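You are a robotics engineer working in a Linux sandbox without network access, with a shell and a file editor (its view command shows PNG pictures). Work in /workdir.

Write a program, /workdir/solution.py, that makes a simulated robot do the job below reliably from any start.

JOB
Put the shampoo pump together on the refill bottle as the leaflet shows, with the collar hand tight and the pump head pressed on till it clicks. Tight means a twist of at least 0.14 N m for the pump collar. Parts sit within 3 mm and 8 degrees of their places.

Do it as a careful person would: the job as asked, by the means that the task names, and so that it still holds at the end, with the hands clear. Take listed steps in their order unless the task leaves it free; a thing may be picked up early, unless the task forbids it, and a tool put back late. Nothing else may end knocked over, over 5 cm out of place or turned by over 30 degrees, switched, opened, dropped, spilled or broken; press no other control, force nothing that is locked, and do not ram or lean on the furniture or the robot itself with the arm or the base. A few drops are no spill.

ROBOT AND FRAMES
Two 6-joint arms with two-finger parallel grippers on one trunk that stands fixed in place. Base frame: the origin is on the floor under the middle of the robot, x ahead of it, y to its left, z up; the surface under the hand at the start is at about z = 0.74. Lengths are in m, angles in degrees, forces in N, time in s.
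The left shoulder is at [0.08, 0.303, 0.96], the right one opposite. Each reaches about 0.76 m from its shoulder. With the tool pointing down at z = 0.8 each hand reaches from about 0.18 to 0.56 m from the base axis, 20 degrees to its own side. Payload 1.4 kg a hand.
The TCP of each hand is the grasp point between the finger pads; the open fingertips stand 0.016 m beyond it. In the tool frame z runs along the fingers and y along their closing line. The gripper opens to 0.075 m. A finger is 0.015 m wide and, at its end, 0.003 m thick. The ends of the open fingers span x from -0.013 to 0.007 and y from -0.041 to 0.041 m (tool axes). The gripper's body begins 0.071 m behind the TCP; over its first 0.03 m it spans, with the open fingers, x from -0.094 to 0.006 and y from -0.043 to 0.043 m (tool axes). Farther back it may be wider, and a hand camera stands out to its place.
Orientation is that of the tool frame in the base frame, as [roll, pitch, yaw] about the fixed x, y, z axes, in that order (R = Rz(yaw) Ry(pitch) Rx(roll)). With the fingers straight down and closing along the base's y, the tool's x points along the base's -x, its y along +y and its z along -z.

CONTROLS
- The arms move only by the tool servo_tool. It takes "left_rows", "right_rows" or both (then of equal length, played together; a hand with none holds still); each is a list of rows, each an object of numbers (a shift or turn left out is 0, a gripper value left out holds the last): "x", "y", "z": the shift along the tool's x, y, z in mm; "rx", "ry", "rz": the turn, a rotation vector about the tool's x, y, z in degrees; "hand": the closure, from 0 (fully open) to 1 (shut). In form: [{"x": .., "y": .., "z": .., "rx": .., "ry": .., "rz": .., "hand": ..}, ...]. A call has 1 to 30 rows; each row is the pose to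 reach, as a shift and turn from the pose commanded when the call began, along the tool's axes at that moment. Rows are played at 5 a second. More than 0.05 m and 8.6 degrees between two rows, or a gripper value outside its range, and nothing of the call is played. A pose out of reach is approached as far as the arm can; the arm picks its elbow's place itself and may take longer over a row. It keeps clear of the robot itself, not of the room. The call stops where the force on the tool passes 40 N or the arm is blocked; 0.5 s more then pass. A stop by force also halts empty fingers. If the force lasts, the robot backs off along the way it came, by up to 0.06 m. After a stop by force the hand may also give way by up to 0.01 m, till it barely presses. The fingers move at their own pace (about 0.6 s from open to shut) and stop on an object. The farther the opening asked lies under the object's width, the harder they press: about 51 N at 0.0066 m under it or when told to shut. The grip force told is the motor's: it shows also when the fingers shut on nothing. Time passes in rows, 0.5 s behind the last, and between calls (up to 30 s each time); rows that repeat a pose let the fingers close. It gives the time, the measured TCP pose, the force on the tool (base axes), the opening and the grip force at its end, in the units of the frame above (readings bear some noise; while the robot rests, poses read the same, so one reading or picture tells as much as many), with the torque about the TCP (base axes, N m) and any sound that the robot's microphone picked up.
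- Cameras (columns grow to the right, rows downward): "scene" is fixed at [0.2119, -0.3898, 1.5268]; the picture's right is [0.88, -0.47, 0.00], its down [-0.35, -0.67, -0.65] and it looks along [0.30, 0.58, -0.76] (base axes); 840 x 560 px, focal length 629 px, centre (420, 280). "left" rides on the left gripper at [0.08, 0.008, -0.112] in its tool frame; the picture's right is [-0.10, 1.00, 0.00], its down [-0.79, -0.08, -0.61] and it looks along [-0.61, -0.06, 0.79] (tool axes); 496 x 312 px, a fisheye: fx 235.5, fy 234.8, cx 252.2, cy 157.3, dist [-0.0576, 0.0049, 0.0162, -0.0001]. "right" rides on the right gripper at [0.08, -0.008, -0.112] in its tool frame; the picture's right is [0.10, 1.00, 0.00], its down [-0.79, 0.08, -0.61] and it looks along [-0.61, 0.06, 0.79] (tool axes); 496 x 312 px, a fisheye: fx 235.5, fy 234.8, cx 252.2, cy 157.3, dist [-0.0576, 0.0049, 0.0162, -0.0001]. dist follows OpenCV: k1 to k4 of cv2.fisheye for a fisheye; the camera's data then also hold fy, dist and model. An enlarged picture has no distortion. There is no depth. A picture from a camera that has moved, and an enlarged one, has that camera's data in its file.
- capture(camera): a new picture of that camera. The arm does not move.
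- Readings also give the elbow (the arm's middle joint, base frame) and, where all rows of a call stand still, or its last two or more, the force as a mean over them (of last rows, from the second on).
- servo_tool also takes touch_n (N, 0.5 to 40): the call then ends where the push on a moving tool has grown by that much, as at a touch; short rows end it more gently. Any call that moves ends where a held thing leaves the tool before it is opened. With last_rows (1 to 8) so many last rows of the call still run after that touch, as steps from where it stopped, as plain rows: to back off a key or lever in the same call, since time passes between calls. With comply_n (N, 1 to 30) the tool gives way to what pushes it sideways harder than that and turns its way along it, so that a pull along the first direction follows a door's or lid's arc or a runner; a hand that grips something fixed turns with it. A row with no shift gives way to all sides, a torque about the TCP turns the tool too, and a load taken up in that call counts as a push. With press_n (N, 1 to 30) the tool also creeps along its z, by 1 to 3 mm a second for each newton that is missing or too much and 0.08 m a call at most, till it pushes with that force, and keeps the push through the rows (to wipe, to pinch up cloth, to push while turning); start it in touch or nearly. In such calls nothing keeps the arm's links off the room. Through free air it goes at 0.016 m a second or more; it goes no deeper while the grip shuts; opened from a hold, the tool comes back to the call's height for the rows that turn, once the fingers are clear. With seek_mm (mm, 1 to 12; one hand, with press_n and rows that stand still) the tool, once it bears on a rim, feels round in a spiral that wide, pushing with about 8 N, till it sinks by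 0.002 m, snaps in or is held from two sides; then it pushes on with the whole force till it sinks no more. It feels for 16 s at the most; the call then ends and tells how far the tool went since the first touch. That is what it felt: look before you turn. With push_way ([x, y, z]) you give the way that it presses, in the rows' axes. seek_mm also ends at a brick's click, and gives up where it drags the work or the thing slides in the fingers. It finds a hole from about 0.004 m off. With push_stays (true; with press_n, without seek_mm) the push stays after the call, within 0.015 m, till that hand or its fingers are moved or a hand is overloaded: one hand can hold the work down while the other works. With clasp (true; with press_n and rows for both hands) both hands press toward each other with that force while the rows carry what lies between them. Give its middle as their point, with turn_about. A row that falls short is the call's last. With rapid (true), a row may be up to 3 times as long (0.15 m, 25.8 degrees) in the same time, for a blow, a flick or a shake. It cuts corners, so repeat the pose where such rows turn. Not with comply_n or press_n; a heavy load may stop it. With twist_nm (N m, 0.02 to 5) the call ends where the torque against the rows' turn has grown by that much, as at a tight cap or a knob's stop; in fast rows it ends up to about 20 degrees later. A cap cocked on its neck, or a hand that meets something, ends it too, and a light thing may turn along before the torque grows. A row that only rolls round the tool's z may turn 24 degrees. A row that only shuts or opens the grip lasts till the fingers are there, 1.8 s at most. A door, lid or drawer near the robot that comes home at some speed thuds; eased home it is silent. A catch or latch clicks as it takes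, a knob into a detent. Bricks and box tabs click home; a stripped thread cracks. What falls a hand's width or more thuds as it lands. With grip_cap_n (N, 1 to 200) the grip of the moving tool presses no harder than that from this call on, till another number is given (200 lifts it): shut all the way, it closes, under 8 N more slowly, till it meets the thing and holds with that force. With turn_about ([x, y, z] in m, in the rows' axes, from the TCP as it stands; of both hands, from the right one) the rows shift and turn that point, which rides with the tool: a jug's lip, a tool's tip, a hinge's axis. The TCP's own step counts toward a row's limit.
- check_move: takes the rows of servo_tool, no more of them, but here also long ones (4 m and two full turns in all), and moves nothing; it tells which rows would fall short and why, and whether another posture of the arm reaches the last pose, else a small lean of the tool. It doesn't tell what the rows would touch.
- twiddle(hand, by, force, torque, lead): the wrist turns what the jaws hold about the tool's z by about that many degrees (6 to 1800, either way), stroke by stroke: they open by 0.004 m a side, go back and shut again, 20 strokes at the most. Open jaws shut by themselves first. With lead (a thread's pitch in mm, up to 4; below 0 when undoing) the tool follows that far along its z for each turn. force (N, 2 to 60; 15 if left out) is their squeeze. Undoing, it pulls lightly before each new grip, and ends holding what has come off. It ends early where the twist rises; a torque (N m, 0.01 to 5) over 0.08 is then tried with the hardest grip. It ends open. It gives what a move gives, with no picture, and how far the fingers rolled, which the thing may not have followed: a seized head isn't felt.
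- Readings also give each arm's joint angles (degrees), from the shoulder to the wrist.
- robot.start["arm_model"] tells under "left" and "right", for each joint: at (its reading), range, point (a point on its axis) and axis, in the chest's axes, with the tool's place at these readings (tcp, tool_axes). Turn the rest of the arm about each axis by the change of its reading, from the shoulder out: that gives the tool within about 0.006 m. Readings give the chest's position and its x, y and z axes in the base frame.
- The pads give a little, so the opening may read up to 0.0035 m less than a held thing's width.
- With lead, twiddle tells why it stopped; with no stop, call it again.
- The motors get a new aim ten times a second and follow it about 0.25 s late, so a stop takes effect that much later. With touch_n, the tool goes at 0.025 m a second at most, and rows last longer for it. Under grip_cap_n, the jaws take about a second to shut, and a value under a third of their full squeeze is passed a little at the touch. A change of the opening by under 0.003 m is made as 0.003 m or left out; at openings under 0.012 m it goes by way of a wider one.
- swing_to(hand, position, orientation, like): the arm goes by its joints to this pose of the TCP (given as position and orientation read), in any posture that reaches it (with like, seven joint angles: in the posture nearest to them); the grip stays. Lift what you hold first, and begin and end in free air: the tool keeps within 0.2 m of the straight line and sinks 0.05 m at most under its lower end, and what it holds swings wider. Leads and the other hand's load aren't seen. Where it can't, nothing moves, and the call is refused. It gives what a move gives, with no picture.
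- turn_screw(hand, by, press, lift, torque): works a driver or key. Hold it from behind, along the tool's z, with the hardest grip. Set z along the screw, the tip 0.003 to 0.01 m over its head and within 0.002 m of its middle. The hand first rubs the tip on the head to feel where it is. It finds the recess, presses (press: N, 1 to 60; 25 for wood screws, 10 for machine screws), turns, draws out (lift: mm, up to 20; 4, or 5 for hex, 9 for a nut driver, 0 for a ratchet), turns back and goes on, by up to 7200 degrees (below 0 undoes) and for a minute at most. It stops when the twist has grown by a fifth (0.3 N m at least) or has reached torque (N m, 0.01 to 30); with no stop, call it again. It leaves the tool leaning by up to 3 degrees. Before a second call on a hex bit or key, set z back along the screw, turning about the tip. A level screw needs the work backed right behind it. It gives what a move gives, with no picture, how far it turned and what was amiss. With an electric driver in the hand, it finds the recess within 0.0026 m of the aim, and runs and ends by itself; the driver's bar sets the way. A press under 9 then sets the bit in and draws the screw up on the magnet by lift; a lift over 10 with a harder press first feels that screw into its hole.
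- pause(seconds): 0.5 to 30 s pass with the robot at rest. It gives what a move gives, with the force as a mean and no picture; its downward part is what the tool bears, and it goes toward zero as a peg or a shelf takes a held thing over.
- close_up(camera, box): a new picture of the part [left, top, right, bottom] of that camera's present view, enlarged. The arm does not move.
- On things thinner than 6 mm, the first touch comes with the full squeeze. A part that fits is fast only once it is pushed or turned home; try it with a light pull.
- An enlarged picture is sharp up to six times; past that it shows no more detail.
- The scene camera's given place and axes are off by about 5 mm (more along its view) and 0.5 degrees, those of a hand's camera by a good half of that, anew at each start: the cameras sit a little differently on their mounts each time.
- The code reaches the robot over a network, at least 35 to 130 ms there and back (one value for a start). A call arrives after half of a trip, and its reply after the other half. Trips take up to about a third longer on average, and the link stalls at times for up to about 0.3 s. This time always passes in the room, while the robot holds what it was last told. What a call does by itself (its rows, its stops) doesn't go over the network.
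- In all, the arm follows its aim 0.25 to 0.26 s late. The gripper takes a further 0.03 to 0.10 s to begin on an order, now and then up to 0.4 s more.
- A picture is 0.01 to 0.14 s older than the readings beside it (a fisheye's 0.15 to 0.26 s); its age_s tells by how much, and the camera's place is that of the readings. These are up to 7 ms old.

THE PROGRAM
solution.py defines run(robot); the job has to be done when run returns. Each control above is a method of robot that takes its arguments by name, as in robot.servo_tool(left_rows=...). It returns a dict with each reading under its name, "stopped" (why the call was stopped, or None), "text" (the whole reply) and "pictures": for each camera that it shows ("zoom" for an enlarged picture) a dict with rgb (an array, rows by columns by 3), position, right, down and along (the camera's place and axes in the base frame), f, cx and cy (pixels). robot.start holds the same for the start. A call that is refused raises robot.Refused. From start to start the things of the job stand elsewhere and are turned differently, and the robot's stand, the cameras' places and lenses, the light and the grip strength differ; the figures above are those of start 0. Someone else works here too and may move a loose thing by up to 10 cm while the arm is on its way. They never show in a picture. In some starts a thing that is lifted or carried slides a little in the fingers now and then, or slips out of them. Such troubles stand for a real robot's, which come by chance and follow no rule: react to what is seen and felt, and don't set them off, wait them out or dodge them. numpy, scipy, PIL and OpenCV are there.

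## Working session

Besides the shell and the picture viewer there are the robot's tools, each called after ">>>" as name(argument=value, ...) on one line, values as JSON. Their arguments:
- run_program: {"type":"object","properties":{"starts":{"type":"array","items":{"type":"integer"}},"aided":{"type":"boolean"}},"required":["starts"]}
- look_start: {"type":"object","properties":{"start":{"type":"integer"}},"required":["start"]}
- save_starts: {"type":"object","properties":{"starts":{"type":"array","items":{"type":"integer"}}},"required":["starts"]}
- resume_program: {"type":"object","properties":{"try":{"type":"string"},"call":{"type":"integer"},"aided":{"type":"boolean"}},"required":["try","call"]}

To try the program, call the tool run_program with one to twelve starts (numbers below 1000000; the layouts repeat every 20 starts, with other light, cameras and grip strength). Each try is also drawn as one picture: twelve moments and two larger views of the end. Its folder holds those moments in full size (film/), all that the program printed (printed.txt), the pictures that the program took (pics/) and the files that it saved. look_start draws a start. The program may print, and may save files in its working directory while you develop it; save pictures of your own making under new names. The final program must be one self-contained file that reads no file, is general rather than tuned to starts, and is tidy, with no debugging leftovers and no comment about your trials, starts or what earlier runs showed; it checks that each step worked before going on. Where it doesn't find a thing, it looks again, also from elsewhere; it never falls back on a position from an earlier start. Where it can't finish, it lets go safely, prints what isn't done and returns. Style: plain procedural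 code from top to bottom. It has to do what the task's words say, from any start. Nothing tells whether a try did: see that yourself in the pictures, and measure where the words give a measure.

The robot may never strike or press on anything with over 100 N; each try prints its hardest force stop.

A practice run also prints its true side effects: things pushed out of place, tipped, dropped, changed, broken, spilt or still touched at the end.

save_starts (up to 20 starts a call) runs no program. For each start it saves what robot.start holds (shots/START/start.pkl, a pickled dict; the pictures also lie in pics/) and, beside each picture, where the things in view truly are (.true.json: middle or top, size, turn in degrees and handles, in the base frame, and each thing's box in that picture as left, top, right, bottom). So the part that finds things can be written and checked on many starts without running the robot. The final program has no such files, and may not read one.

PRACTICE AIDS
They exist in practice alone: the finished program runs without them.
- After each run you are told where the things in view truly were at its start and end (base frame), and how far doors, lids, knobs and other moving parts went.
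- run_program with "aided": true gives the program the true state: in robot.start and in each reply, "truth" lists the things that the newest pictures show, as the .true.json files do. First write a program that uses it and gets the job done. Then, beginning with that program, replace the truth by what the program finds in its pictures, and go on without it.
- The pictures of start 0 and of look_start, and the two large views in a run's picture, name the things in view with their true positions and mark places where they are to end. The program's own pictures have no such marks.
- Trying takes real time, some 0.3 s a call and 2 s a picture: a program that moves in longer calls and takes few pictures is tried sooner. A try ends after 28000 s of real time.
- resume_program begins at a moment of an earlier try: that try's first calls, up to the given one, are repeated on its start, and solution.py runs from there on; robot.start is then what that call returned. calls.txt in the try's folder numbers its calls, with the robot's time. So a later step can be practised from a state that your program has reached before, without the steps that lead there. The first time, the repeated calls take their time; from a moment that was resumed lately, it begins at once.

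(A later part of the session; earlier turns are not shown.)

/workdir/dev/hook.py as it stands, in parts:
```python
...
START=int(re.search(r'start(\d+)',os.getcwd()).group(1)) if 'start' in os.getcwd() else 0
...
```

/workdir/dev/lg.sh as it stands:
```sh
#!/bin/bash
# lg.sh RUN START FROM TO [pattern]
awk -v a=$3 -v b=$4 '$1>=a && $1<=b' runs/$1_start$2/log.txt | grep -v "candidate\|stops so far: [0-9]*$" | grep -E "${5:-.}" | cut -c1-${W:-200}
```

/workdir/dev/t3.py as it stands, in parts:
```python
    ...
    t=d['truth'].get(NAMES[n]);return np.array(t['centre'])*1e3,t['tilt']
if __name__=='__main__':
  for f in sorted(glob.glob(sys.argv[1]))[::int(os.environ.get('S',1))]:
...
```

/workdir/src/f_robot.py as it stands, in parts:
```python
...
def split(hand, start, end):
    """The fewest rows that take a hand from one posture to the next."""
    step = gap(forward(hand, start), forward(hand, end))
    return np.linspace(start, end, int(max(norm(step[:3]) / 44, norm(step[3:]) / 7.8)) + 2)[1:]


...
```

>>> run_program(starts=[43,44,47,51,48,41,55,58,50,52,54,57], aided=true)

```text
start 43: the program ran to its end; ended at 1034 s after 625 calls; force stops 0; side effects: none; picture: runs/016_start43/film.png
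truly, at the start (base frame, m): refill bottle middle [0.508, 0.17, 0.801], turned -77.0 degrees; neck seal middle [0.443, 0.34, 0.753], turned -94.0 degrees; pump barrel middle [0.59, 0.421, 0.755], turned 64.0 degrees; valve ball middle [0.482, 0.495, 0.746], turned 47.0 degrees; pump spring middle [0.542, 0.472, 0.749], turned -1.0 degrees; piston middle [0.57, -0.026, 0.773], turned 110.0 degrees; pump collar middle [0.491, -0.059, 0.766], turned -10.0 degrees; pump head middle [0.459, 0.044, 0.76], turned -26.0 degrees; valve board middle [0.515, 0.37, 0.78], turned -90.0 degrees; plunger board middle [0.515, -0.005, 0.748], turned -90.0 degrees
truly, at the end (base frame, m): refill bottle middle [0.372, 0.006, 0.801], turned -76.0 degrees; neck seal middle [0.372, 0.006, 0.861], turned 45.0 degrees; pump barrel middle [0.372, 0.006, 0.813], turned 11.0 degrees; piston middle [0.372, 0.006, 0.89], turned 106.0 degrees; pump collar middle [0.372, 0.006, 0.866], turned -66.0 degrees; pump head middle [0.376, -0.01, 0.916], turned -77.0 degrees; valve board middle [0.488, 0.374, 0.78], turned -92.0 degrees; plunger board middle [0.515, -0.005, 0.748], turned -90.0 degrees
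The pump is assembled.

start 44: the program ran to its end; ended at 978 s after 599 calls; force stops 0; side effects: none; picture: runs/016_start44/film.png
truly, at the start (base frame, m): refill bottle middle [0.522, 0.06, 0.801], turned -95.0 degrees; neck seal middle [0.512, 0.2, 0.753], turned 0.0 degrees; pump barrel middle [0.627, 0.231, 0.751], turned -38.0 degrees; valve ball middle [0.48, 0.295, 0.754], turned 83.0 degrees; pump spring middle [0.428, 0.222, 0.755], turned -15.0 degrees; piston middle [0.573, -0.097, 0.773], turned -84.0 degrees; pump collar middle [0.464, -0.197, 0.763], turned 166.0 degrees; pump head middle [0.495, -0.133, 0.76], turned -170.0 degrees; valve board middle [0.515, 0.27, 0.78], turned -90.0 degrees; plunger board middle [0.518, -0.102, 0.748], turned -90.0 degrees
truly, at the end (base frame, m): refill bottle middle [0.385, -0.001, 0.801], turned -95.0 degrees; neck seal middle [0.384, -0.001, 0.862], turned 122.0 degrees; pump barrel middle [0.384, -0.001, 0.814], turned 158.0 degrees; piston middle [0.385, -0.001, 0.89], turned -130.0 degrees; pump collar middle [0.385, -0.001, 0.866], turned 157.0 degrees; pump head middle [0.384, -0.017, 0.917], turned -92.0 degrees; valve board middle [0.515, 0.27, 0.78], turned -90.0 degrees; plunger board middle [0.518, -0.102, 0.748], turned -90.0 degrees
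The pump is assembled.

start 47: the program ran to its end; ended at 544 s after 280 calls; force stops 2, the hardest at 40 N; side effects: sp left board is still touched; picture: runs/016_start47/film.png
truly, at the start (base frame, m): refill bottle middle [0.501, 0.165, 0.801], turned -109.0 degrees; neck seal middle [0.429, 0.286, 0.75], turned 168.0 degrees; pump barrel middle [0.536, 0.4, 0.76], turned 75.0 degrees; valve ball middle [0.367, 0.339, 0.746], turned -40.0 degrees; pump spring middle [0.605, 0.318, 0.749], turned -78.0 degrees; piston middle [0.453, -0.094, 0.773], turned -104.0 degrees; pump collar middle [0.511, -0.112, 0.766], turned 111.0 degrees; pump head middle [0.591, 0.004, 0.76], turned 161.0 degrees; valve board middle [0.512, 0.313, 0.78], turned -87.0 degrees; plunger board middle [0.523, -0.044, 0.748], turned -94.0 degrees
truly, at the end (base frame, m): refill bottle middle [0.379, -0.001, 0.801], turned -109.0 degrees; neck seal middle [0.379, -0.001, 0.862], turned 162.0 degrees; pump barrel middle [0.379, 0.0, 0.814], turned 46.0 degrees; valve ball middle [0.378, -0.001, 0.828], turned 50.0 degrees; pump spring middle [0.605, 0.318, 0.749], turned -78.0 degrees; piston middle [0.453, -0.094, 0.773], turned -104.0 degrees; pump collar middle [0.511, -0.112, 0.766], turned 111.0 degrees; pump head middle [0.591, 0.004, 0.76], turned 161.0 degrees; valve board middle [0.506, 0.311, 0.78], turned -87.0 degrees; shampoo pump leaflet middle [0.775, 0.172, 0.873], turned -82.0 degrees; plunger board middle [0.523, -0.044, 0.748], turned -94.0 degrees; pen pot middle [0.85, 0.63, 0.789], turned -70.0 degrees
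308, in log
    if DEV['problems']>=LIMIT['problems']: raise Abort('too many problems')
                                           ^^^^^^^^^^^^^^^^^^^^^^^^^^^^^^^^
<run_path>.Abort: too many problems

start 51: the program ran to its end; ended at 999 s after 581 calls; force stops 0; side effects: none; picture: runs/016_start51/film.png
truly, at the start (base frame, m): refill bottle middle [0.518, -0.011, 0.801], turned -87.0 degrees; neck seal middle [0.494, 0.141, 0.753], turned -107.0 degrees; pump barrel middle [0.545, 0.238, 0.759], turned -68.0 degrees; pump spring middle [0.442, 0.097, 0.763], turned -74.0 degrees; piston middle [0.471, -0.274, 0.748], turned 174.0 degrees; pump collar middle [0.529, -0.187, 0.766], turned 100.0 degrees; pump head middle [0.58, -0.321, 0.752], turned -150.0 degrees; valve board middle [0.515, 0.17, 0.78], turned -90.0 degrees; plunger board middle [0.512, -0.161, 0.748], turned -96.0 degrees
truly, at the end (base frame, m): refill bottle middle [0.384, 0.0, 0.801], turned -83.0 degrees; neck seal middle [0.384, 0.0, 0.862], turned 37.0 degrees; pump barrel middle [0.384, 0.0, 0.814], turned 109.0 degrees; valve ball middle [0.384, 0.001, 0.828], turned -126.0 degrees; pump spring middle [0.384, 0.001, 0.85], turned -24.0 degrees; piston middle [0.384, 0.001, 0.89], turned -86.0 degrees; pump collar middle [0.384, 0.0, 0.866], turned 116.0 degrees; pump head middle [0.386, -0.015, 0.916], turned -82.0 degrees; plunger board middle [0.512, -0.161, 0.748], turned -96.0 degrees; valve board middle [0.515, 0.17, 0.78], turned -90.0 degrees
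The pump is assembled.

start 48: the program ran to its end; ended at 811 s after 413 calls; force stops 0; side effects: none; picture: runs/016_start48/film.png
truly, at the start (base frame, m): refill bottle middle [0.516, 0.117, 0.801], turned -96.0 degrees; neck seal middle [0.437, 0.197, 0.746], turned 12.0 degrees; pump barrel middle [0.519, 0.259, 0.759], turned -58.0 degrees; pump spring middle [0.468, 0.276, 0.757], turned -115.0 degrees; piston middle [0.439, -0.15, 0.773], turned -86.0 degrees; pump collar middle [0.572, -0.033, 0.763], turned 179.0 degrees; pump head middle [0.489, -0.193, 0.76], turned -71.0 degrees; valve board middle [0.533, 0.264, 0.78], turned -95.0 degrees; plunger board middle [0.506, -0.109, 0.748], turned -86.0 degrees
truly, at the end (base frame, m): refill bottle middle [0.387, 0.003, 0.801], turned -95.0 degrees; neck seal middle [0.387, 0.003, 0.862], turned 5.0 degrees; pump barrel middle [0.386, 0.003, 0.814], turned 113.0 degrees; valve ball middle [0.5, 0.383, 0.746], turned 112.0 degrees; pump spring middle [0.468, 0.277, 0.757], turned -115.0 degrees; piston middle [0.439, -0.15, 0.773], turned -86.0 degrees; pump collar middle [0.572, -0.033, 0.763], turned 179.0 degrees; pump head middle [0.489, -0.193, 0.76], turned -71.0 degrees; valve board middle [0.533, 0.264, 0.78], turned -95.0 degrees; plunger board middle [0.506, -0.109, 0.748], turned -86.0 degrees; pen pot middle [0.85, 0.58, 0.789], turned -70.0 degrees
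308, in log
    if DEV['problems']>=LIMIT['problems']: raise Abort('too many problems')
                                           ^^^^^^^^^^^^^^^^^^^^^^^^^^^^^^^^
<run_path>.Abort: too many problems

start 41: the program ran to its end; ended at 1086 s after 667 calls; force stops 0; side effects: none; picture: runs/016_start41/film.png
truly, at the start (base frame, m): refill bottle middle [0.527, -0.008, 0.801], turned -68.0 degrees; neck seal middle [0.577, 0.255, 0.75], turned 115.0 degrees; pump barrel middle [0.447, 0.221, 0.761], turned -29.0 degrees; valve ball middle [0.463, 0.32, 0.746], turned -110.0 degrees; pump spring middle [0.508, 0.236, 0.763], turned -7.0 degrees; piston middle [0.568, -0.323, 0.748], turned -176.0 degrees; pump collar middle [0.568, -0.221, 0.766], turned 81.0 degrees; pump head middle [0.528, -0.148, 0.76], turned -36.0 degrees; plunger board middle [0.525, -0.202, 0.748], turned -94.0 degrees
truly, at the end (base frame, m): refill bottle middle [0.375, 0.004, 0.801], turned -74.0 degrees; neck seal middle [0.375, 0.003, 0.862], turned 77.0 degrees; pump barrel middle [0.375, 0.003, 0.814], turned -126.0 degrees; pump spring middle [0.374, 0.003, 0.85], turned -53.0 degrees; piston middle [0.374, 0.003, 0.89], turned 157.0 degrees; pump collar middle [0.375, 0.004, 0.866], turned 50.0 degrees; pump head middle [0.37, -0.014, 0.916], turned -105.0 degrees; valve board middle [0.513, 0.159, 0.78], turned -85.0 degrees; plunger board middle [0.525, -0.202, 0.748], turned -94.0 degrees
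308, in log
    if DEV['problems']>=LIMIT['problems']: raise Abort('too many problems')
                                           ^^^^^^^^^^^^^^^^^^^^^^^^^^^^^^^^
<run_path>.Abort: too many problems

start 55: the program ran to its end; ended at 1032 s after 630 calls; force stops 0; side effects: none; picture: runs/016_start55/film.png
truly, at the start (base frame, m): refill bottle middle [0.52, 0.043, 0.801], turned -50.0 degrees; neck seal middle [0.496, 0.143, 0.753], turned -165.0 degrees; pump barrel middle [0.461, 0.208, 0.76], turned -135.0 degrees; valve ball middle [0.418, 0.351, 0.746], turned -56.0 degrees; pump spring middle [0.53, 0.317, 0.755], turned -157.0 degrees; piston middle [0.449, -0.187, 0.773], turned -19.0 degrees; pump collar middle [0.481, -0.104, 0.766], turned 122.0 degrees; pump head middle [0.461, -0.26, 0.751], turned -70.0 degrees; valve board middle [0.515, 0.22, 0.78], turned -90.0 degrees; plunger board middle [0.515, -0.155, 0.748], turned -90.0 degrees
truly, at the end (base frame, m): refill bottle middle [0.394, 0.017, 0.801], turned -50.0 degrees; neck seal middle [0.394, 0.018, 0.861], turned 151.0 degrees; pump barrel middle [0.394, 0.018, 0.813], turned 138.0 degrees; valve ball middle [0.395, 0.018, 0.827], turned 135.0 degrees; piston middle [0.394, 0.018, 0.89], turned 25.0 degrees; pump collar middle [0.394, 0.017, 0.866], turned 1.0 degrees; pump head middle [0.404, 0.005, 0.917], turned -50.0 degrees; valve board middle [0.515, 0.22, 0.78], turned -90.0 degrees; plunger board middle [0.515, -0.155, 0.748], turned -90.0 degrees
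The pump is assembled.

start 58: the program ran to its end; ended at 970 s after 611 calls; force stops 0; side effects: none; picture: runs/016_start58/film.png
truly, at the start (base frame, m): refill bottle middle [0.529, 0.012, 0.801], turned -90.0 degrees; neck seal middle [0.428, 0.159, 0.75], turned -121.0 degrees; pump barrel middle [0.558, 0.237, 0.759], turned -41.0 degrees; valve ball middle [0.503, 0.287, 0.746], turned -92.0 degrees; pump spring middle [0.45, 0.107, 0.763], turned -60.0 degrees; piston middle [0.519, -0.268, 0.773], turned 12.0 degrees; pump collar middle [0.439, -0.203, 0.766], turned 77.0 degrees; pump head middle [0.583, -0.124, 0.752], turned -174.0 degrees; valve board middle [0.515, 0.17, 0.78], turned -90.0 degrees; plunger board middle [0.515, -0.211, 0.748], turned -77.0 degrees
truly, at the end (base frame, m): refill bottle middle [0.385, 0.002, 0.801], turned -90.0 degrees; neck seal middle [0.384, 0.001, 0.862], turned -125.0 degrees; pump barrel middle [0.385, 0.002, 0.814], turned 91.0 degrees; pump spring middle [0.384, 0.003, 0.85], turned 23.0 degrees; piston middle [0.385, 0.002, 0.89], turned 97.0 degrees; pump collar middle [0.385, 0.002, 0.866], turned 12.0 degrees; pump head middle [0.385, -0.014, 0.916], turned -89.0 degrees; plunger board middle [0.515, -0.211, 0.748], turned -77.0 degrees; valve board middle [0.515, 0.17, 0.78], turned -90.0 degrees
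The pump is assembled.

start 50: the program ran to its end; ended at 1157 s after 612 calls; force stops 0; side effects: sp head is still touched; picture: runs/016_start50/film.png
truly, at the start (base frame, m): refill bottle middle [0.506, 0.051, 0.801], turned -58.0 degrees; neck seal middle [0.581, 0.336, 0.753], turned 35.0 degrees; pump barrel middle [0.511, 0.236, 0.763], turned -120.0 degrees; valve ball middle [0.369, 0.294, 0.746], turned -178.0 degrees; pump spring middle [0.509, 0.333, 0.763], turned 11.0 degrees; piston middle [0.558, -0.118, 0.773], turned 128.0 degrees; pump collar middle [0.539, -0.191, 0.764], turned 74.0 degrees; pump head middle [0.437, -0.062, 0.76], turned -134.0 degrees; valve board middle [0.515, 0.27, 0.78], turned -90.0 degrees
truly, at the end (base frame, m): refill bottle middle [0.222, 0.284, 0.801], turned -31.0 degrees; pump barrel middle [0.222, 0.283, 0.813], turned 150.0 degrees; valve ball middle [0.223, 0.283, 0.827], turned 160.0 degrees; piston middle [0.222, 0.283, 0.89], turned -162.0 degrees; pump collar middle [0.222, 0.284, 0.866], turned 106.0 degrees; pump head middle [0.271, 0.28, 0.926], turned -24.0 degrees; valve board middle [0.515, 0.27, 0.78], turned -90.0 degrees; plunger board middle [0.51, -0.099, 0.748], turned -96.0 degrees
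308, in log
    if DEV['problems']>=LIMIT['problems']: raise Abort('too many problems')
                                           ^^^^^^^^^^^^^^^^^^^^^^^^^^^^^^^^
<run_path>.Abort: too many problems

start 52: the program ran to its end; ended at 990 s after 556 calls; force stops 0; side effects: none; picture: runs/016_start52/film.png
truly, at the start (base frame, m): refill bottle middle [0.524, 0.055, 0.801], turned -60.0 degrees; neck seal middle [0.515, 0.157, 0.753], turned -58.0 degrees; pump barrel middle [0.55, 0.302, 0.755], turned 134.0 degrees; valve ball middle [0.409, 0.226, 0.746], turned -93.0 degrees; pump spring middle [0.595, 0.278, 0.763], turned -175.0 degrees; piston middle [0.599, -0.072, 0.765], turned 58.0 degrees; pump collar middle [0.46, -0.253, 0.762], turned 180.0 degrees; pump head middle [0.513, -0.096, 0.76], turned 22.0 degrees; valve board middle [0.529, 0.216, 0.78], turned -92.0 degrees; plunger board middle [0.506, -0.152, 0.748], turned -87.0 degrees
truly, at the end (base frame, m): refill bottle middle [0.382, 0.01, 0.801], turned -59.0 degrees; neck seal middle [0.381, 0.01, 0.861], turned 68.0 degrees; pump spring middle [0.382, 0.009, 0.85], turned -127.0 degrees; piston middle [0.382, 0.01, 0.89], turned 49.0 degrees; pump collar middle [0.382, 0.01, 0.866], turned -89.0 degrees; pump head middle [0.513, -0.096, 0.76], turned 22.0 degrees; valve board middle [0.529, 0.215, 0.78], turned -92.0 degrees; plunger board middle [0.506, -0.152, 0.748], turned -87.0 degrees
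308, in log
    if DEV['problems']>=LIMIT['problems']: raise Abort('too many problems')
                                           ^^^^^^^^^^^^^^^^^^^^^^^^^^^^^^^^
<run_path>.Abort: too many problems

start 54: the program ran to its end; ended at 948 s after 492 calls; force stops 0; side effects: none; picture: runs/016_start54/film.png
truly, at the start (base frame, m): refill bottle middle [0.523, -0.063, 0.801], turned -84.0 degrees; neck seal middle [0.456, 0.116, 0.753], turned 83.0 degrees; pump barrel middle [0.592, 0.066, 0.751], turned 142.0 degrees; valve ball middle [0.483, 0.195, 0.754], turned -113.0 degrees; pump spring middle [0.509, 0.238, 0.763], turned -94.0 degrees; piston middle [0.564, -0.204, 0.773], turned 141.0 degrees; pump collar middle [0.511, -0.285, 0.766], turned 98.0 degrees; pump head middle [0.502, -0.2, 0.76], turned 49.0 degrees; plunger board middle [0.521, -0.207, 0.748], turned -81.0 degrees
truly, at the end (base frame, m): refill bottle middle [0.389, 0.005, 0.801], turned -83.0 degrees; neck seal middle [0.39, 0.005, 0.862], turned 99.0 degrees; pump barrel middle [0.39, 0.005, 0.814], turned -64.0 degrees; valve ball middle [0.483, 0.195, 0.754], turned -113.0 degrees; pump spring middle [0.509, 0.238, 0.763], turned -94.0 degrees; piston middle [0.564, -0.204, 0.773], turned 141.0 degrees; pump collar middle [0.511, -0.285, 0.766], turned 98.0 degrees; pump head middle [0.502, -0.2, 0.76], turned 49.0 degrees; valve board middle [0.515, 0.17, 0.78], turned -90.0 degrees; plunger board middle [0.521, -0.207, 0.748], turned -81.0 degrees; pen pot middle [0.85, 0.48, 0.789], turned -70.0 degrees
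308, in log
    if DEV['problems']>=LIMIT['problems']: raise Abort('too many problems')
                                           ^^^^^^^^^^^^^^^^^^^^^^^^^^^^^^^^
<run_path>.Abort: too many problems

start 57: the program ran to its end; ended at 960 s after 645 calls; force stops 0; side effects: none; picture: runs/016_start57/film.png
truly, at the start (base frame, m): refill bottle middle [0.54, 0.058, 0.801], turned -108.0 degrees; neck seal middle [0.494, 0.142, 0.753], turned 51.0 degrees; pump barrel middle [0.558, 0.313, 0.758], turned 29.0 degrees; valve ball middle [0.39, 0.333, 0.746], turned 123.0 degrees; pump spring middle [0.431, 0.181, 0.755], turned 92.0 degrees; piston middle [0.46, -0.233, 0.773], turned 72.0 degrees; pump collar middle [0.57, -0.078, 0.766], turned -125.0 degrees; pump head middle [0.509, -0.111, 0.76], turned 95.0 degrees; valve board middle [0.523, 0.222, 0.78], turned -86.0 degrees; plunger board middle [0.515, -0.155, 0.748], turned -90.0 degrees
truly, at the end (base frame, m): refill bottle middle [0.391, 0.014, 0.801], turned -105.0 degrees; neck seal middle [0.391, 0.014, 0.862], turned 15.0 degrees; pump barrel middle [0.392, 0.014, 0.814], turned 47.0 degrees; valve ball middle [0.392, 0.013, 0.828], turned -32.0 degrees; pump spring middle [0.391, 0.014, 0.85], turned 97.0 degrees; piston middle [0.391, 0.014, 0.89], turned 65.0 degrees; pump collar middle [0.391, 0.014, 0.866], turned -159.0 degrees; pump head middle [0.386, -0.001, 0.918], turned -111.0 degrees; valve board middle [0.523, 0.222, 0.78], turned -86.0 degrees; plunger board middle [0.515, -0.155, 0.748], turned -90.0 degrees
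The pump is assembled.
```

```bash
cd /workdir; for s in 43 44 47 51 48 41 55 58 50 52 54 57; do echo "== $s"; grep -E "PROBLEM|CHECKPOINT|real|REFUSED" runs/016_start$s/log.txt | cut -c1-130 | sed 's/CHECKPOINT //' | tr '\n' ';' | sed 's/put_on_the_//g'; echo; done
```

```text
== 43
82 52s survey;96 111s move_the_bottle_into_reach;127 157s seal;134 182s PROBLEM the barrel is not where it was;154 233s PROBLEM the barrel is not where it was;224 361s barrel;261 443s ball;303 516s spring;331 561s piston;380 622s collar;541 913s tighten_the_collar;556 956s read_the_label;607 1012s press_on_the_head;619 1020s set_the_head_straight;625 1034s real 6209.99 cpu 194.16;
== 44
82 53s survey;96 113s move_the_bottle_into_reach;123 153s seal;186 285s barrel;244 414s ball;278 466s spring;312 514s piston;373 583s collar;498 857s tighten_the_collar;506 877s read_the_label;567 944s press_on_the_head;593 964s set_the_head_straight;599 978s real 5752.27 cpu 178.81;
== 47
82 56s survey;96 116s move_the_bottle_into_reach;120 153s seal;165 247s barrel;189 312s ball;214 383s PROBLEM the left hand was stopped short;230 422s PROBLEM the spring is not in the hand;247 464s PROBLEM the spring is not in the hand;264 504s PROBLEM the left hand was stopped short;280 544s PROBLEM the spring is not in the hand;    log("PROBLEM", problem)  # DEBUG;280 544s real 2181.41 cpu 147.36;
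== 51
82 57s survey;96 118s move_the_bottle_into_reach;123 161s seal;158 221s barrel;182 275s ball;217 328s spring;249 380s piston;254 395s PROBLEM the collar is not where it was;355 576s collar;498 863s tighten_the_collar;506 884s read_the_label;564 975s press_on_the_head;575 983s set_the_head_straight;581 999s real 6318.48 cpu 222.37;
== 48
82 54s survey;96 113s move_the_bottle_into_reach;124 151s seal;135 175s PROBLEM the barrel is not in the hand;183 264s PROBLEM the bottle is not where it was;212 360s PROBLEM the barrel is not where it was;313 591s PROBLEM the barrel is nowhere to be seen;413 811s PROBLEM the barrel is nowhere to be seen;    log("PROBLEM", problem)  # DEBUG;413 811s real 2804.58 cpu 173.53;
== 41
82 57s survey;96 117s move_the_bottle_into_reach;146 175s seal;181 236s barrel;210 309s ball;256 371s spring;290 424s piston;339 491s collar;482 769s tighten_the_collar;497 813s PROBLEM the label is not to be seen;521 873s PROBLEM the label is not to be seen;545 932s read_the_label;593 988s press_on_the_head;642 1030s PROBLEM the head could not be lined up;657 1066s PROBLEM the head is not where it was;667 1086s PROBLEM the head cannot be taken;    log("PROBLEM", problem)  # DEBUG;667 1086s real 6555.84 cpu 188.47;
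== 55
82 54s survey;96 114s move_the_bottle_into_reach;120 149s seal;157 210s barrel;192 285s ball;225 344s spring;253 387s piston;298 451s collar;428 716s tighten_the_collar;443 756s PROBLEM the label is not to be seen;460 796s read_the_label;534 874s press_on_the_head;580 931s PROBLEM the head could not be lined up;624 1019s set_the_head_straight;630 1032s real 6961.57 cpu 235.38;
== 58
82 52s survey;96 111s move_the_bottle_into_reach;126 152s seal;164 218s barrel;213 322s ball;253 382s spring;281 428s piston;385 533s collar;528 822s tighten_the_collar;544 866s PROBLEM the label is not to be seen;560 899s read_the_label;599 950s press_on_the_head;605 954s set_the_head_straight;611 970s real 5986.33 cpu 178.90;
== 50
82 57s survey;96 119s move_the_bottle_into_reach;144 187s seal;175 251s barrel;198 313s ball;227 363s spring;255 408s piston;322 488s collar;335 525s PROBLEM the right arm did not get through;336 525s REFUSED swing_to it found no way there; nothing moved;364 594s PROBLEM the collar is not in the hand;466 833s tighten_the_collar;481 877s PROBLEM the label is not to be seen;505 947s read_the_label;547 1002s PROBLEM the head does not snap on;612 1157s PROBLEM the bottle cannot be taken;    log("PROBLEM", problem)  # DEBUG;612 1157s real 7075.29 cpu 210.51;
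== 52
82 53s survey;96 115s move_the_bottle_into_reach;126 162s seal;157 214s barrel;192 286s ball;229 340s spring;257 381s piston;302 443s collar;315 480s PROBLEM the right arm did not get through;316 480s REFUSED swing_to it found no way there; nothing moved;469 764s tighten_the_collar;484 807s PROBLEM the label is not to be seen;508 867s PROBLEM the label is not to be seen;532 929s PROBLEM the label is not to be seen;556 990s PROBLEM the label is not to be seen;    log("PROBLEM", problem)  # DEBUG;556 990s real 5366.35 cpu 171.07;
== 54
82 54s survey;96 113s move_the_bottle_into_reach;120 148s seal;154 203s PROBLEM the bottle is not where it was;172 273s PROBLEM the barrel is not where it was;270 480s PROBLEM the barrel is nowhere to be seen;374 694s PROBLEM the barrel is nowhere to be seen;492 948s PROBLEM the bottle is nowhere to be seen;    log("PROBLEM", problem)  # DEBUG;492 948s real 3253.34 cpu 191.69;
== 57
82 52s survey;96 112s move_the_bottle_into_reach;123 148s seal;154 202s barrel;191 274s ball;196 295s PROBLEM the spring is not where it was;304 432s spring;338 478s piston;385 539s collar;527 802s tighten_the_collar;543 851s read_the_label;592 908s press_on_the_head;639 945s set_the_head_straight;645 960s real 5836.65 cpu 190.55;
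```

```bash
cd /workdir; W=230 dev/lg.sh 016 48 124 215; ls runs/016_start48/ov | sed -n 1,200p | awk -F_ '$1>=124 && $1<=215' | grep jpg | tr '\n' ' '
```

```text
124 151s compare seal {bottle: 0.70, seal: 0.90} [ 0.6   0.24  0.78 -0.01  0.02 -0.  ] [ 0.94  0.41  0.92 -0.01 -0.05  0.  ] cam [ 1.64 -1.07 -0.19]
124 151s inspect seal 0.90 <[  0.1  -0.3 116.1] z[0. 0. 1.] y0>
124 151s compare seal {bottle: 0.68, seal: 0.90} [-0.03 -0.01  0.23 -0.01  0.03  0.  ] [ 0.01  0.42 -2.07 -0.19  1.38 -0.  ] cam [ 1.67 -0.99 -0.17]
124 151s inspect seal 0.90 <[  0.1  -0.3 116. ] z[0. 0. 1.] y45>
124 151s    TRUTH seal [387.   3. 862.] tilt 0 yaw 5.00 z [116. 127.] age 0 err [-0.08  0.1   1.95] tilt 0.05 
124 151s    TRUTH bottle [387.   3. 801.] tilt 0 yaw -95.00 z [  0. 122.] age 0 err [-0.37 -0.03  2.31] tilt 0.00 
124 151s CHECKPOINT put_on_the_seal
126 158s grasp barrel 12.08 [left, <[  3.3   3.3 101.3] z[-0.54 -0.54 -0.64] y-135>, 24.50, 40.50]
129 166s refit barrel 0.86 [-0.67 -1.64  0.17 -0.03 -0.01 -0.07]
131 168s refit barrel 0.80 [-0.23 -0.38 -0.24 -0.04  0.04 -0.07]
132 170s at grasp [-0.81  0.94 -1.05  0.17  0.52 -0.02]
133 172s gripped 23.70 21.70
134 174s    SAID servo_tool stopped in row 7 (left hand): the held thing left the tool; the commanded pose is now the measured one
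135 175s opening 0.00 24.50
135 175s PROBLEM the barrel is not in the hand
146 195s found bottle <[380.3   2.6 740.7] z[0. 0. 1.] y45> 0.83
146 195s    TRUTH bottle [387.   3. 801.] tilt 0 yaw -95.00 z [  0. 122.] age 0 err [-1.77 -1.58  0.71] tilt 0.00 
152 207s found barrel <[562.  301.6 750.5] z[-0.81 -0.57  0.13] y130> 0.83
152 207s    TRUTH barrel [516. 264. 759.] tilt 83 yaw -56.00 z [-6. 44.] age 0 err [-1.58 -1.11 -0.15] tilt 82.67 
153 213s grasp barrel 9.10 [left, <[ -2.4  -4.1 101.3] z[ 0.38  0.66 -0.64] y60>, 24.50, 31.50]
156 220s refit barrel 0.89 [-1.24  0.06 -0.81  0.19 -0.35  0.25]
158 222s refit barrel 0.81 [ 0.65 -0.68  1.11 -0.1  -0.06 -0.19]
159 224s at grasp [ 1.06  0.7  -0.14 -0.11 -0.12  0.14]
160 226s gripped 23.50 23.70
164 246s watch True 7 [ 1.06 50.54 89.57 82.63 20.25 91.02] 0.86
166 246s compare barrel {bottle: 0.81, barrel: 0.87} [-0.1  -2.96  0.34 -0.24  0.11 -0.  ] [-0.27  0.47 -0.46  0.11  0.17 -0.32] cam [-1.12 -3.83  1.64]
166 246s   miss [ 1.24 -2.5 ] over 1.84 tilt 1.05
169 251s compare barrel {bottle: 0.84, barrel: 0.82} [-0.48 -0.13  0.16 -0.14  0.2  -0.  ] [-0.41  0.2   0.12  0.09  0.18 -0.17] cam [-1.39 -3.5   1.88]
169 251s   miss [ 1.82 -0.99] over 8.82 tilt 1.30
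169 251s     creep [3, 4] [ 1.82 -0.99] [-0.45  0.63]
170 253s     creep [3, 4] [ 0.87 -0.8 ] [-1.04  0.86]
171 254s     creep [3, 4] [-0.27  1.75] [-0.26  0.81]
172 255s     creep [3, 4] [ 0.04 -0.47] [0.34 0.74]
175 256s compare barrel {bottle: 0.85, barrel: 0.83} [-0.23 -0.19  0.15 -0.05  0.05  0.  ] [-0.05 -0.03  0.03 -0.02  0.01 -0.01] cam [-1.48 -3.31  1.88]
175 256s   miss [-0.26 -0.61] over 9.62 tilt 1.14
178 259s compare barrel {bottle: 0.79, barrel: 0.86} [-0.14  0.18  0.14 -0.08  0.09  0.  ] [ 0.05 -0.19  0.05 -0.08 -0.04  0.09] cam [-1.6  -2.89  1.66]
178 259s   lowered to <[ 2.8  0.5 49.9] z[-0.03 -0.    1.  ] y-121> off [-0.3   0.97] [0.20, 1.40, 0.70]
178 259s    TRUTH barrel [387.   4. 856.] tilt 2 yaw 110.00 z [ 50. 182.] age 0 
178 259s    TRUTH bottle [387.   3. 801.] tilt 0 yaw -95.00 z [  0. 122.] age 0 err [-1.74 -3.61  1.5 ] tilt 0.00 
183 264s compare barrel {bottle: 0.74, barrel: 0.81} [ 0.45  0.65  0.16 -0.06  0.05 -0.  ] [-0.38 -0.33  0.22 -0.5   0.02 -0.  ] cam [-0.92 -1.89  1.91]
183 264s inspect barrel 0.81 <[-1.2  0.9  8.1] z[0.01 0.   1.  ] y-0>
183 264s compare barrel {bottle: 0.38, barrel: 0.14} [ 0.29 -0.27 -1.29  0.01  0.01  0.  ] [ 5.15  3.26 -0.53  2.56 -3.96 -0.12] cam [-1.26 -1.06  2.28]
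183 264s PROBLEM the bottle is not where it was
195 302s found bottle <[382.    1.3 737.1] z[-0.    0.01  1.  ] y52> 0.44
202 317s found bottle <[381.8   2.6 738.6] z[-0.  0.  1.] y163> 0.63
208 328s found bottle <[381.1  -0.1 738.1] z[0. 0. 1.] y46> 0.43
208 328s    TRUTH bottle [387.   3. 801.] tilt 0 yaw -95.00 z [  0. 122.] age 0 err [-0.95 -4.29 -1.93] tilt 0.00 
209 332s grasp barrel -99 None
209 332s handover -99 None None
209 332s grasp barrel -99 None
209 332s handover 18.85 [left, <[-1.9  7.  86.4] z[ 0.22 -0.84 -0.5 ] y-75>, 24.50, 40.50] [<[384.5 -49.7 998.4] z[ 0.44 -0.89 -0.11] y-152>, [right, <[  2.2  -8.3 108.2] z[-0.24  0.91 -0.34] y105>, 24.50, 40.50]]
212 360s refit barrel 0.18 [ 3.95  1.81 -0.05 -0.23 -0.05 -0.01]
212 360s PROBLEM the barrel is not where it was
0124_fit_bottle_seal.jpg 0129_fit_barrel.jpg 0131_fit_barrel.jpg 0146_find_bottle.jpg 0152_find_barrel.jpg 0156_fit_barrel.jpg 0158_fit_barrel.jpg 0166_fit_bottle_barrel.jpg 0169_fit_bottle_barrel.jpg 0175_fit_bottle_barrel.jpg 0178_fit_bottle_barrel.jpg 0183_fit_bottle_barrel.jpg 0195_find_bottle.jpg 0202_find_bottle.jpg 0208_find_bottle.jpg 0212_fit_barrel.jpg 
```

```bash
cd /workdir; W=230 dev/lg.sh 016 54 120 180; ls runs/016_start54/ov | awk -F_ '$1>=120 && $1<=180' | grep jpg | tr '\n' ' '
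```

```text
120 148s compare seal {bottle: 0.68, seal: 0.88} [ 1.17 -0.33 -0.43 -0.05 -0.08  0.  ] [ 0.67 -0.53  1.89  0.14  0.09 -0.  ] cam [ 1.16 -3.21  0.97]
120 148s inspect seal 0.88 <[  0.1   0.4 118.3] z[-0.  0.  1.] y-0>
120 148s compare seal {bottle: 0.69, seal: 0.89} [ 0.35 -0.09 -0.27 -0.07 -0.07  0.  ] [-0.68  0.11 -1.5   0.39  0.34  0.  ] cam [ 1.23 -3.23  0.9 ]
120 148s inspect seal 0.89 <[  0.1   0.6 118.5] z[-0.  0.  1.] y45>
120 148s    TRUTH seal [389.   5. 862.] tilt 0 yaw 101.00 z [116. 127.] age 0 err [-0.43 -1.71  2.3 ] tilt 0.17 
120 148s    TRUTH bottle [390.   5. 801.] tilt 0 yaw -83.00 z [  0. 122.] age 0 err [-1.13 -1.37  0.48] tilt 0.00 
120 148s CHECKPOINT put_on_the_seal
122 156s grasp barrel 12.01 [right, <[  0.    4.7 101.3] z[-0.   -0.77 -0.64] y-90>, 24.50, 40.50]
125 163s refit barrel 0.92 [-0.87  6.31  0.98  0.47  0.17  0.52]
127 165s refit barrel 0.80 [-0.84 -0.75 -0.56 -0.03  0.03  0.03]
128 167s at grasp [ 1.67  1.84  1.93  0.48 -0.55 -0.25]
129 169s gripped 23.80 21.70
132 183s watch True 6 [ 9.33 54.06 87.14 43.98  8.2   0.22] -0.84
134 183s compare barrel {bottle: 0.84, barrel: 0.75} [-0.77  1.64 -0.85 -0.02 -0.26  0.  ] [ 1.32 -1.59 -0.02 -0.75 -0.19  0.23] cam [-0.54  1.73 -0.48]
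134 183s   miss [-1.78  1.24] over 2.76 tilt 0.83
137 188s compare barrel {bottle: 0.86, barrel: 0.80} [-0.52  0.38  0.22 -0.02  0.13 -0.  ] [ 0.44  0.07 -0.16  0.04 -0.17 -0.13] cam [-0.69  2.25 -0.37]
137 188s   miss [0.79 1.38] over 8.04 tilt 0.78
137 188s     creep [3, 4] [0.79 1.38] [-0.4  -0.25]
138 189s     creep [3, 4] [0.53 0.58] [-0.69 -0.27]
139 190s     creep [3, 4] [0.35 0.7 ] [-0.94  0.42]
140 191s     creep [3, 4] [-0.43 -0.55] [-0.86  0.29]
143 192s compare barrel {bottle: 0.83, barrel: 0.81} [-0.1  -0.26  0.24 -0.01  0.06 -0.  ] [ 0.02  0.05  0.03  0.01 -0.01 -0.04] cam [-0.63  1.97 -0.23]
143 192s   miss [0.73 0.83] over 6.46 tilt 0.63
146 195s compare barrel {bottle: 0.85, barrel: 0.82} [-0.61 -0.32 -0.05 -0.01 -0.02 -0.  ] [ 0.28 -0.06 -0.01 -0.04 -0.13 -0.03] cam [-0.62  2.07 -0.25]
146 195s   lowered to <[-2.2  3.  52.5] z[ 0.02 -0.02  1.  ] y-75> off [-0.07 -1.97] [0.40, -1.60, 1.30]
146 195s    TRUTH barrel [388.   3. 858.] tilt 1 yaw -80.00 z [ 52. 184.] age 0 
146 195s    TRUTH bottle [389.   5. 801.] tilt 0 yaw -83.00 z [  0. 122.] age 0 err [-2.34  0.16  0.04] tilt 0.00 
149 198s compare barrel {bottle: 0.87, barrel: 0.87} [ 1.3   0.4  -0.22 -0.02  0.06  0.  ] [-1.16  1.14  0.42  0.49  0.43 -0.31] cam [-0.1   2.4  -0.16]
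149 198s   lowered to <[ 1.  -0.3 42.2] z[-0.01  0.01  1.  ] y-76> off [-0.41  0.26] [-0.30, 0.90, 2.80]
149 198s    TRUTH barrel [389.   7. 847.] tilt 1 yaw -80.00 z [ 42. 173.] age 0 
149 198s    TRUTH bottle [389.   5. 801.] tilt 0 yaw -83.00 z [  0. 122.] age 0 err [-0.92  0.63 -0.18] tilt 0.00 
154 203s compare barrel {bottle: 0.81, barrel: 0.79} [ 1.44 -1.04  0.97  0.04 -0.03  0.  ] [-0.12  2.53  1.67  1.63  0.93 -0.  ] cam [0.92 0.84 0.43]
154 203s inspect barrel 0.79 <[ 3.4 -2.   8.7] z[-0.03  0.01  1.  ] y0>
154 203s compare barrel {bottle: 0.39, barrel: 0.37} [ 0.1   0.09 -0.69  0.    0.    0.  ] [-12.96  -5.72 -10.84  -4.49   3.91  -2.61] cam [ 2.19 -0.44  2.69]
154 203s PROBLEM the bottle is not where it was
167 238s found bottle <[381.7  -0.1 740.2] z[ 0. -0.  1.] y108> 0.55
167 238s    TRUTH bottle [389.   5. 801.] tilt 0 yaw -83.00 z [  0. 122.] age 0 err [0.26 1.87 0.25] tilt 0.00 
168 243s grasp barrel -99 None
168 243s handover -99 None None
168 243s grasp barrel -99 None
168 243s handover 19.62 [left, <[-6.   6.  84.3] z[ 0.68 -0.68 -0.26] y-45>, 24.50, 40.50] [<[ 353.8  112.5 1043.2] z[ 0.56 -0.83 -0.05] y-146>, [right, <[  6.1  -6.1 108.2] z[-0.66  0.66 -0.34] y135>, 24.50, 40.50]]
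172 273s refit barrel 0.14 [-0.35  1.43 -0.07  1.33 -1.53 -0.02]
172 273s PROBLEM the barrel is not where it was
0120_fit_bottle_seal.jpg 0125_fit_barrel.jpg 0127_fit_barrel.jpg 0134_fit_bottle_barrel.jpg 0137_fit_bottle_barrel.jpg 0143_fit_bottle_barrel.jpg 0146_fit_bottle_barrel.jpg 0149_fit_bottle_barrel.jpg 0154_fit_bottle_barrel.jpg 0167_find_bottle.jpg 0172_fit_barrel.jpg 
```

```bash
cd /workdir; for s in 43 44 51 41 55 58 50 52 57; do echo "== $s"; grep -E " label " runs/016_start$s/log.txt | cut -c1-130 | tr '\n' ';'; echo; done; grep -n "def label_yaw" -A42 src/i_find.py
```

```text
== 43
549 936s label 282.00 0.08390182 65.21;556 956s label 282.00 0.31719062 65.21;
== 44
506 877s label 266.00 0.5240522 84.74;
== 51
506 884s label 279.00 0.52610105 144.38;
== 41
490 794s label 90.00 0.0 124.17;497 813s label 285.00 0.16203107 124.17;497 813s PROBLEM the label is not to be seen;514 853s label 90.00 0.0 124.17;521 873s label 286.00 0.17467013 124.17;521 873s PROBLEM the label is not to be seen;538 913s label 282.00 0.24384125 124.17;545 932s label 284.00 0.29785565 124.17;
== 55
436 739s label 391.00 0.06896198 87.47;443 756s label 308.00 0.23856387 87.47;443 756s PROBLEM the label is not to be seen;460 796s label 312.00 0.2985526 87.47;
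== 58
536 840s label 271.00 0.1968295 133.48;544 866s label 270.00 0.20391548 133.48;544 866s PROBLEM the label is not to be seen;560 899s label 271.00 0.46346688 133.48;
== 50
474 856s label 164.00 0.041840315 104.40;481 877s label 298.00 0.18774556 104.40;481 877s PROBLEM the label is not to be seen;498 925s label 301.00 0.19876814 104.40;505 947s label 299.00 0.26338047 104.40;
== 52
477 788s label 282.00 0.042031188 120.75;484 807s label 300.00 0.1598665 120.75;484 807s PROBLEM the label is not to be seen;501 848s label 380.00 0.039964896 120.75;508 867s label 301.00 0.1874811 120.75;508 867s PROBLEM the label is not to be seen;525 909s label 380.00 0.04602307 120.75;532 929s label 300.00 0.15170401 120.75;532 929s PROBLEM the label is not to be seen;549 971s label 380.00 0.03995651 120.75;556 990s label 300.00 0.15354294 120.75;556 990s PROBLEM the label is not to be seen;    raise RuntimeError("the label is not to be seen");RuntimeError: the label is not to be seen;
== 57
535 825s label 253.00 0.2367242 120.86;543 851s label 253.00 0.26684916 120.86;
193:def label_yaw(views, T):
194-    """How the bottle at T is turned, from the two upright edges of its label, and how plain these are."""
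195-    cameras = fit(views, {"bottle": guess("bottle", T, (0.01, 0.01, 0.01, 0.01))}, around("bottle"))[2]
196-    out, heights = disc(1, 0, count=360), np.arange(26, 66, 2.0)
197-    points = T[:3, 3] + 28.7 * out + heights[:, None, None] * UP
198-    steps = []
199-    for view in views:
200-        view = dict(view, T=cameras[view["stand"]])
201-        light = sample(view, tones(view["rgb"])[..., 2], points.reshape(-1, 3), around("bottle", *BOARDS))
202-        light = light.reshape(len(heights), -1)
203-        light[:, (unit(view["T"][:3, 3] - points[0]) * out).sum(1) < 0.25] = np.nan
204-        step = sum(np.roll(light, -k, 1) - np.roll(light, k, 1) for k in (1, 2, 3, 4)) / 4
205-        steps.append(np.median(np.nan_to_num(step), 0))
206-    steps = np.mean(steps, 0)
207-    score = np.roll(steps, int(LABEL)) - np.roll(steps, -int(LABEL))
208-    return score.argmax() + 90.0, score.max()
209-
210-
211-def find_leaflet(spots):
212-    """A block that covers the leaflet, from the printed spots on its leaning face; else a wall behind the things."""
213-    spots = spots[(spots[:, 0] > 600) & (spots[:, 0] < 950) & (abs(spots[:, 1]) < 500) & (spots[:, 2] > TABLE + 15)]
214-    if len(spots) < 15:
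215-        return solid("white", blocks=[box((690, -600, TABLE), (750, 600, TABLE + 320))], spacing=50), np.eye(4), 1.0
216-    a, b, c = spots[np.random.default_rng(0).integers(len(spots), size=(3, 300))]
217-    normals = unit(np.cross(b - a, c - a))
218-    near = (abs(((spots[:, None] - a) * normals).sum(-1)) < 4) & (norm(normals) > 0.5)
219-    spots = spots[near[:, near.sum(0).argmax()]]
220-    back = np.linalg.svd(spots - spots.mean(0))[2][2]
221-    back *= np.sign(back[0])
222-    side = unit(np.cross(UP, back))
223-    T = pose(np.c_[back, side, np.cross(back, side)], spots.mean(0))
224-    width = at(inv(T), spots)[:, 1]
225-    T = T @ shift(0, (width.min() + width.max()) / 2, (TABLE - T[2, 3]) / T[2, 2])
226-    half = max(420 - np.ptp(width) / 2, np.ptp(width) / 2) + 5
227-    return solid("white", blocks=[box((0, -half, 0), (60, half, 320))], spacing=50), T, 1.0
228-
229-
230-def headroom(name, T):
231-    """How far a thing at T is above what it would rest on."""
232-    points = at(T, BODIES[name]["edges"][:, 0])
233-    boards = [distance(LOOKS[board], at(inv(places[board]), points)).min() for board in BOARDS]
234-    return min(points[:, 2].min() - TABLE, *boards)
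235-
```

```bash
cd /workdir; W=200 dev/lg.sh 016 52 469 500; ls runs/016_start52/pics | tail -40 | tr '\n' ' '; cat dev/mont.py
```

```text
469 764s CHECKPOINT tighten_the_collar
477 788s label 282.00 0.042031188 120.75
484 807s label 300.00 0.1598665 120.75
484 807s PROBLEM the label is not to be seen
494 829s found bottle <[381.1   1.9 741.1] z[0.01 0.   1.  ] y105> 0.86
494 829s    TRUTH bottle [382.  10. 801.] tilt 0 yaw -59.00 z [  0. 122.] age 0 err [-2.04 -2.13  1.08] tilt 0.00 
553_zoom.json 553_zoom.png 555_zoom.json 555_zoom.png 562_zoom.json 562_zoom.png 564_zoom.json 564_zoom.png 566_zoom.json 566_zoom.png 568_zoom.json 568_zoom.png 570_zoom.json 570_zoom.png 573_zoom.json 573_zoom.png 576_zoom.json 576_zoom.png 578_zoom.json 578_zoom.png 581_zoom.json 581_zoom.png 587_zoom.json 587_zoom.png 589_zoom.json 589_zoom.png 591_zoom.json 591_zoom.png 593_zoom.json 593_zoom.png 595_zoom.json 595_zoom.png 598_zoom.json 598_zoom.png 602_zoom.json 602_zoom.png 604_zoom.json 604_zoom.png 606_zoom.json 606_zoom.png import cv2,sys,glob,numpy as np
size=int(sys.argv[1]);cols=1560//size;ims=[]
for pat in sys.argv[2:]:
    r,rest=pat.split(':');r,k=r.split('s')
    for c in rest.split(','):
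      for f in sorted(glob.glob(f'/workdir/runs/{int(r):03d}_start{k}/ov/{c.zfill(4) if c.isdigit() else c}*.jpg')):
        im=cv2.imread(f);h=im.shape[0]
        for i in range(im.shape[1]//h):
            t=cv2.resize(im[:,i*h:(i+1)*h],(size,size),interpolation=cv2.INTER_AREA)
            cv2.putText(t,f's{k} '+f.split('/')[-1][:-4],(3,12),0,.4,(255,255,255),1);ims.append(t)
while len(ims)%cols: ims.append(np.zeros_like(ims[0]))
cv2.imwrite('/workdir/pics/v.png',np.vstack([np.hstack(ims[i:i+cols]) for i in range(0,len(ims),cols)]))
```

```bash
cd /workdir; ls runs/016_start52/pics | tr '\n' ' ' | cut -c1-10; sed -n 465,490p runs/016_start52/calls.txt | cut -c1-120; python3 - <<'E'
import cv2,glob,numpy as np
def m(s,a,b):
    fs=[f for f in sorted(glob.glob(f'runs/016_start{s}/pics/*_zoom.png')) if a<=int(f.split('/')[-1].split('_')[0])<=b]
    return fs
for s,a,b in [(52,505,530)]:
    print(m(s,a,b))
E
grep -n "def tones" -A25 src/e_fit.py; grep -n "def sample" -A14 src/*.py; grep -n "LABEL" src/*.py
```

```text
000_left.j
465 756.2 s servo_tool
466 760.0 s servo_tool
467 761.0 s servo_tool
468 763.9 s servo_tool
469 772.0 s servo_tool
470 773.4 s servo_tool
471 773.4 s close_up
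472 778.9 s servo_tool
473 779.0 s close_up
474 786.4 s servo_tool
475 788.1 s servo_tool
476 788.2 s close_up
477 794.7 s servo_tool
478 800.0 s servo_tool
479 800.0 s close_up
480 804.1 s servo_tool
481 804.1 s close_up
482 807.4 s servo_tool
483 807.5 s close_up
484 809.3 s swing_to
485 810.1 s swing_to
486 811.7 s servo_tool
487 815.5 s servo_tool
488 819.5 s servo_tool
489 819.6 s close_up
490 824.5 s servo_tool
['runs/016_start52/pics/509_zoom.png', 'runs/016_start52/pics/510_zoom.png', 'runs/016_start52/pics/517_zoom.png', 'runs/016_start52/pics/519_zoom.png', 'runs/016_start52/pics/523_zoom.png', 'runs/016_start52/pics/526_zoom.png', 'runs/016_start52/pics/528_zoom.png', 'runs/016_start52/pics/530_zoom.png']
12:def tones(rgb):
13-    """Redness, blueness and brightness, as logarithms. Where red is burnt out, it is judged by the blue."""
14-    logs = np.log(np.asarray(rgb, np.float32) + 4)
15-    red, blue = logs[..., 0] - logs[..., 1], logs[..., 2] - logs[..., 1]
16-    return np.stack([np.where(rgb[..., 0] > 248, np.maximum(red, -0.72 * blue), red), blue, logs[..., 1]], -1)
17-
18-
19-def table_tones(rgb, usual):
20-    """The table's tones in one picture: the camera's usual ones, at the brightness of this exposure."""
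21-    sample = tones(rgb[::8, ::8]).reshape(-1, 3)
22-    light = sample[(norm(sample[:, :2] - usual[:2]) < 0.09) & (abs(sample[:, 2] - usual[2]) < 0.6), 2]
23-    return np.array([*usual[:2], np.median(np.r_[light, np.full(150, usual[2])])], np.float32)
24-
25-
26-def likeness(colour, rgb, table):
27-    """How well pixels match a named colour, from 0 to 1, judged against the table's tones."""
28-    red, blue, light = np.moveaxis(tones(rgb) - table, -1, 0)
29-    cool = blue - red
30-    if colour == "red":
31-        return ramp(np.minimum(red, red + blue + 0.1), 0.15, 0.35)
32-    if colour == "blue":
33-        return ramp(cool, 0.6, 0.85)
34-    if colour == "amber":
35-        return ramp(cool, -0.18, -0.38) * ramp(red + blue, 0.3, 0.15)
36-    if colour == "pine":
37-        return (0.4 + 0.6 * ramp(red + 0.65 * blue, -0.015, -0.05)) * ramp(cool, 0.33, 0.23)
src/i_find.py:22:def sample(view, picture, points, others):
src/i_find.py-23-    """The values of a picture made from a view at points in space; NaN where the view does not show them."""
src/i_find.py-24-    picture = np.pad(np.where(covered(view, [*view["hands"], *others]), np.nan, picture), 1, constant_values=np.nan)
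src/i_find.py-25-    column, row = np.clip(project(view, points) + 1.5, 0, len(picture) - 1).astype(np.int32).T
src/i_find.py-26-    return picture[row, column]
src/i_find.py-27-
src/i_find.py-28-
src/i_find.py-29-def presence(views, body, points, others):
src/i_find.py-30-    """How well the views agree that each point is filled with the body's colour, from 0 to 1."""
src/i_find.py-31-    total, count = np.full(len(points), np.log(0.2), np.float32), np.ones(len(points), np.float32)
src/i_find.py-32-    live = np.arange(len(points))
src/i_find.py-33-    for view in views:
src/i_find.py-34-        like = likeness(body["colour"], view["rgb"], view["table"])
src/i_find.py-35-        if body["wiry"]:
src/i_find.py-36-            size = int(5 * view["f"] / norm(points.mean(0) - view["T"][:3, 3])) + 2
src/d_models.py:40:LABEL = 71.0  # how far the label reaches round the bottle to either side of its middle
src/i_find.py:207:    score = np.roll(steps, int(LABEL)) - np.roll(steps, -int(LABEL))
```

```bash
cd /workdir; cat > dev/zm.py <<'E'
# zm.py RUN START FROMCALL TOCALL [size]: montage of raw close-ups between two calls
import cv2,glob,sys,numpy as np
def zooms(run,s,a,b):
    d=f'/workdir/runs/{int(run):03d}_start{s}'
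    calls=[l.split() for l in open(d+'/calls.txt') if l[0].isdigit()]
    idx=[int(c[0]) for c in calls if c[-1]=='close_up']
    fs=sorted(glob.glob(d+'/pics/*_zoom.png'),key=lambda f:int(f.split('/')[-1].split('_')[0]))
    return [(i,f) for i,f in zip(idx,fs) if a<=i<=b]
if __name__=='__main__':
    size=int(sys.argv[1]);ims=[]
    for pat in sys.argv[2:]:
        r,rest=pat.split(':');r,s=r.split('s');a,b=map(int,rest.split('-'))
        for i,f in zooms(r,s,a,b):
            t=cv2.resize(cv2.imread(f),(size,size),interpolation=cv2.INTER_AREA);cv2.putText(t,f's{s} {i}',(3,12),0,.4,(255,255,255),1);ims.append(t)
    cols=1560//size
    while len(ims)%cols: ims.append(np.zeros_like(ims[0]))
    cv2.imwrite('/workdir/pics/v.png',np.vstack([np.hstack(ims[i:i+cols]) for i in range(0,len(ims),cols)]))
E
python3 dev/zm.py 260 16s52:469-484 16s41:482-497 16s50:466-481 16s58:528-544
```

```text
(no output)
```

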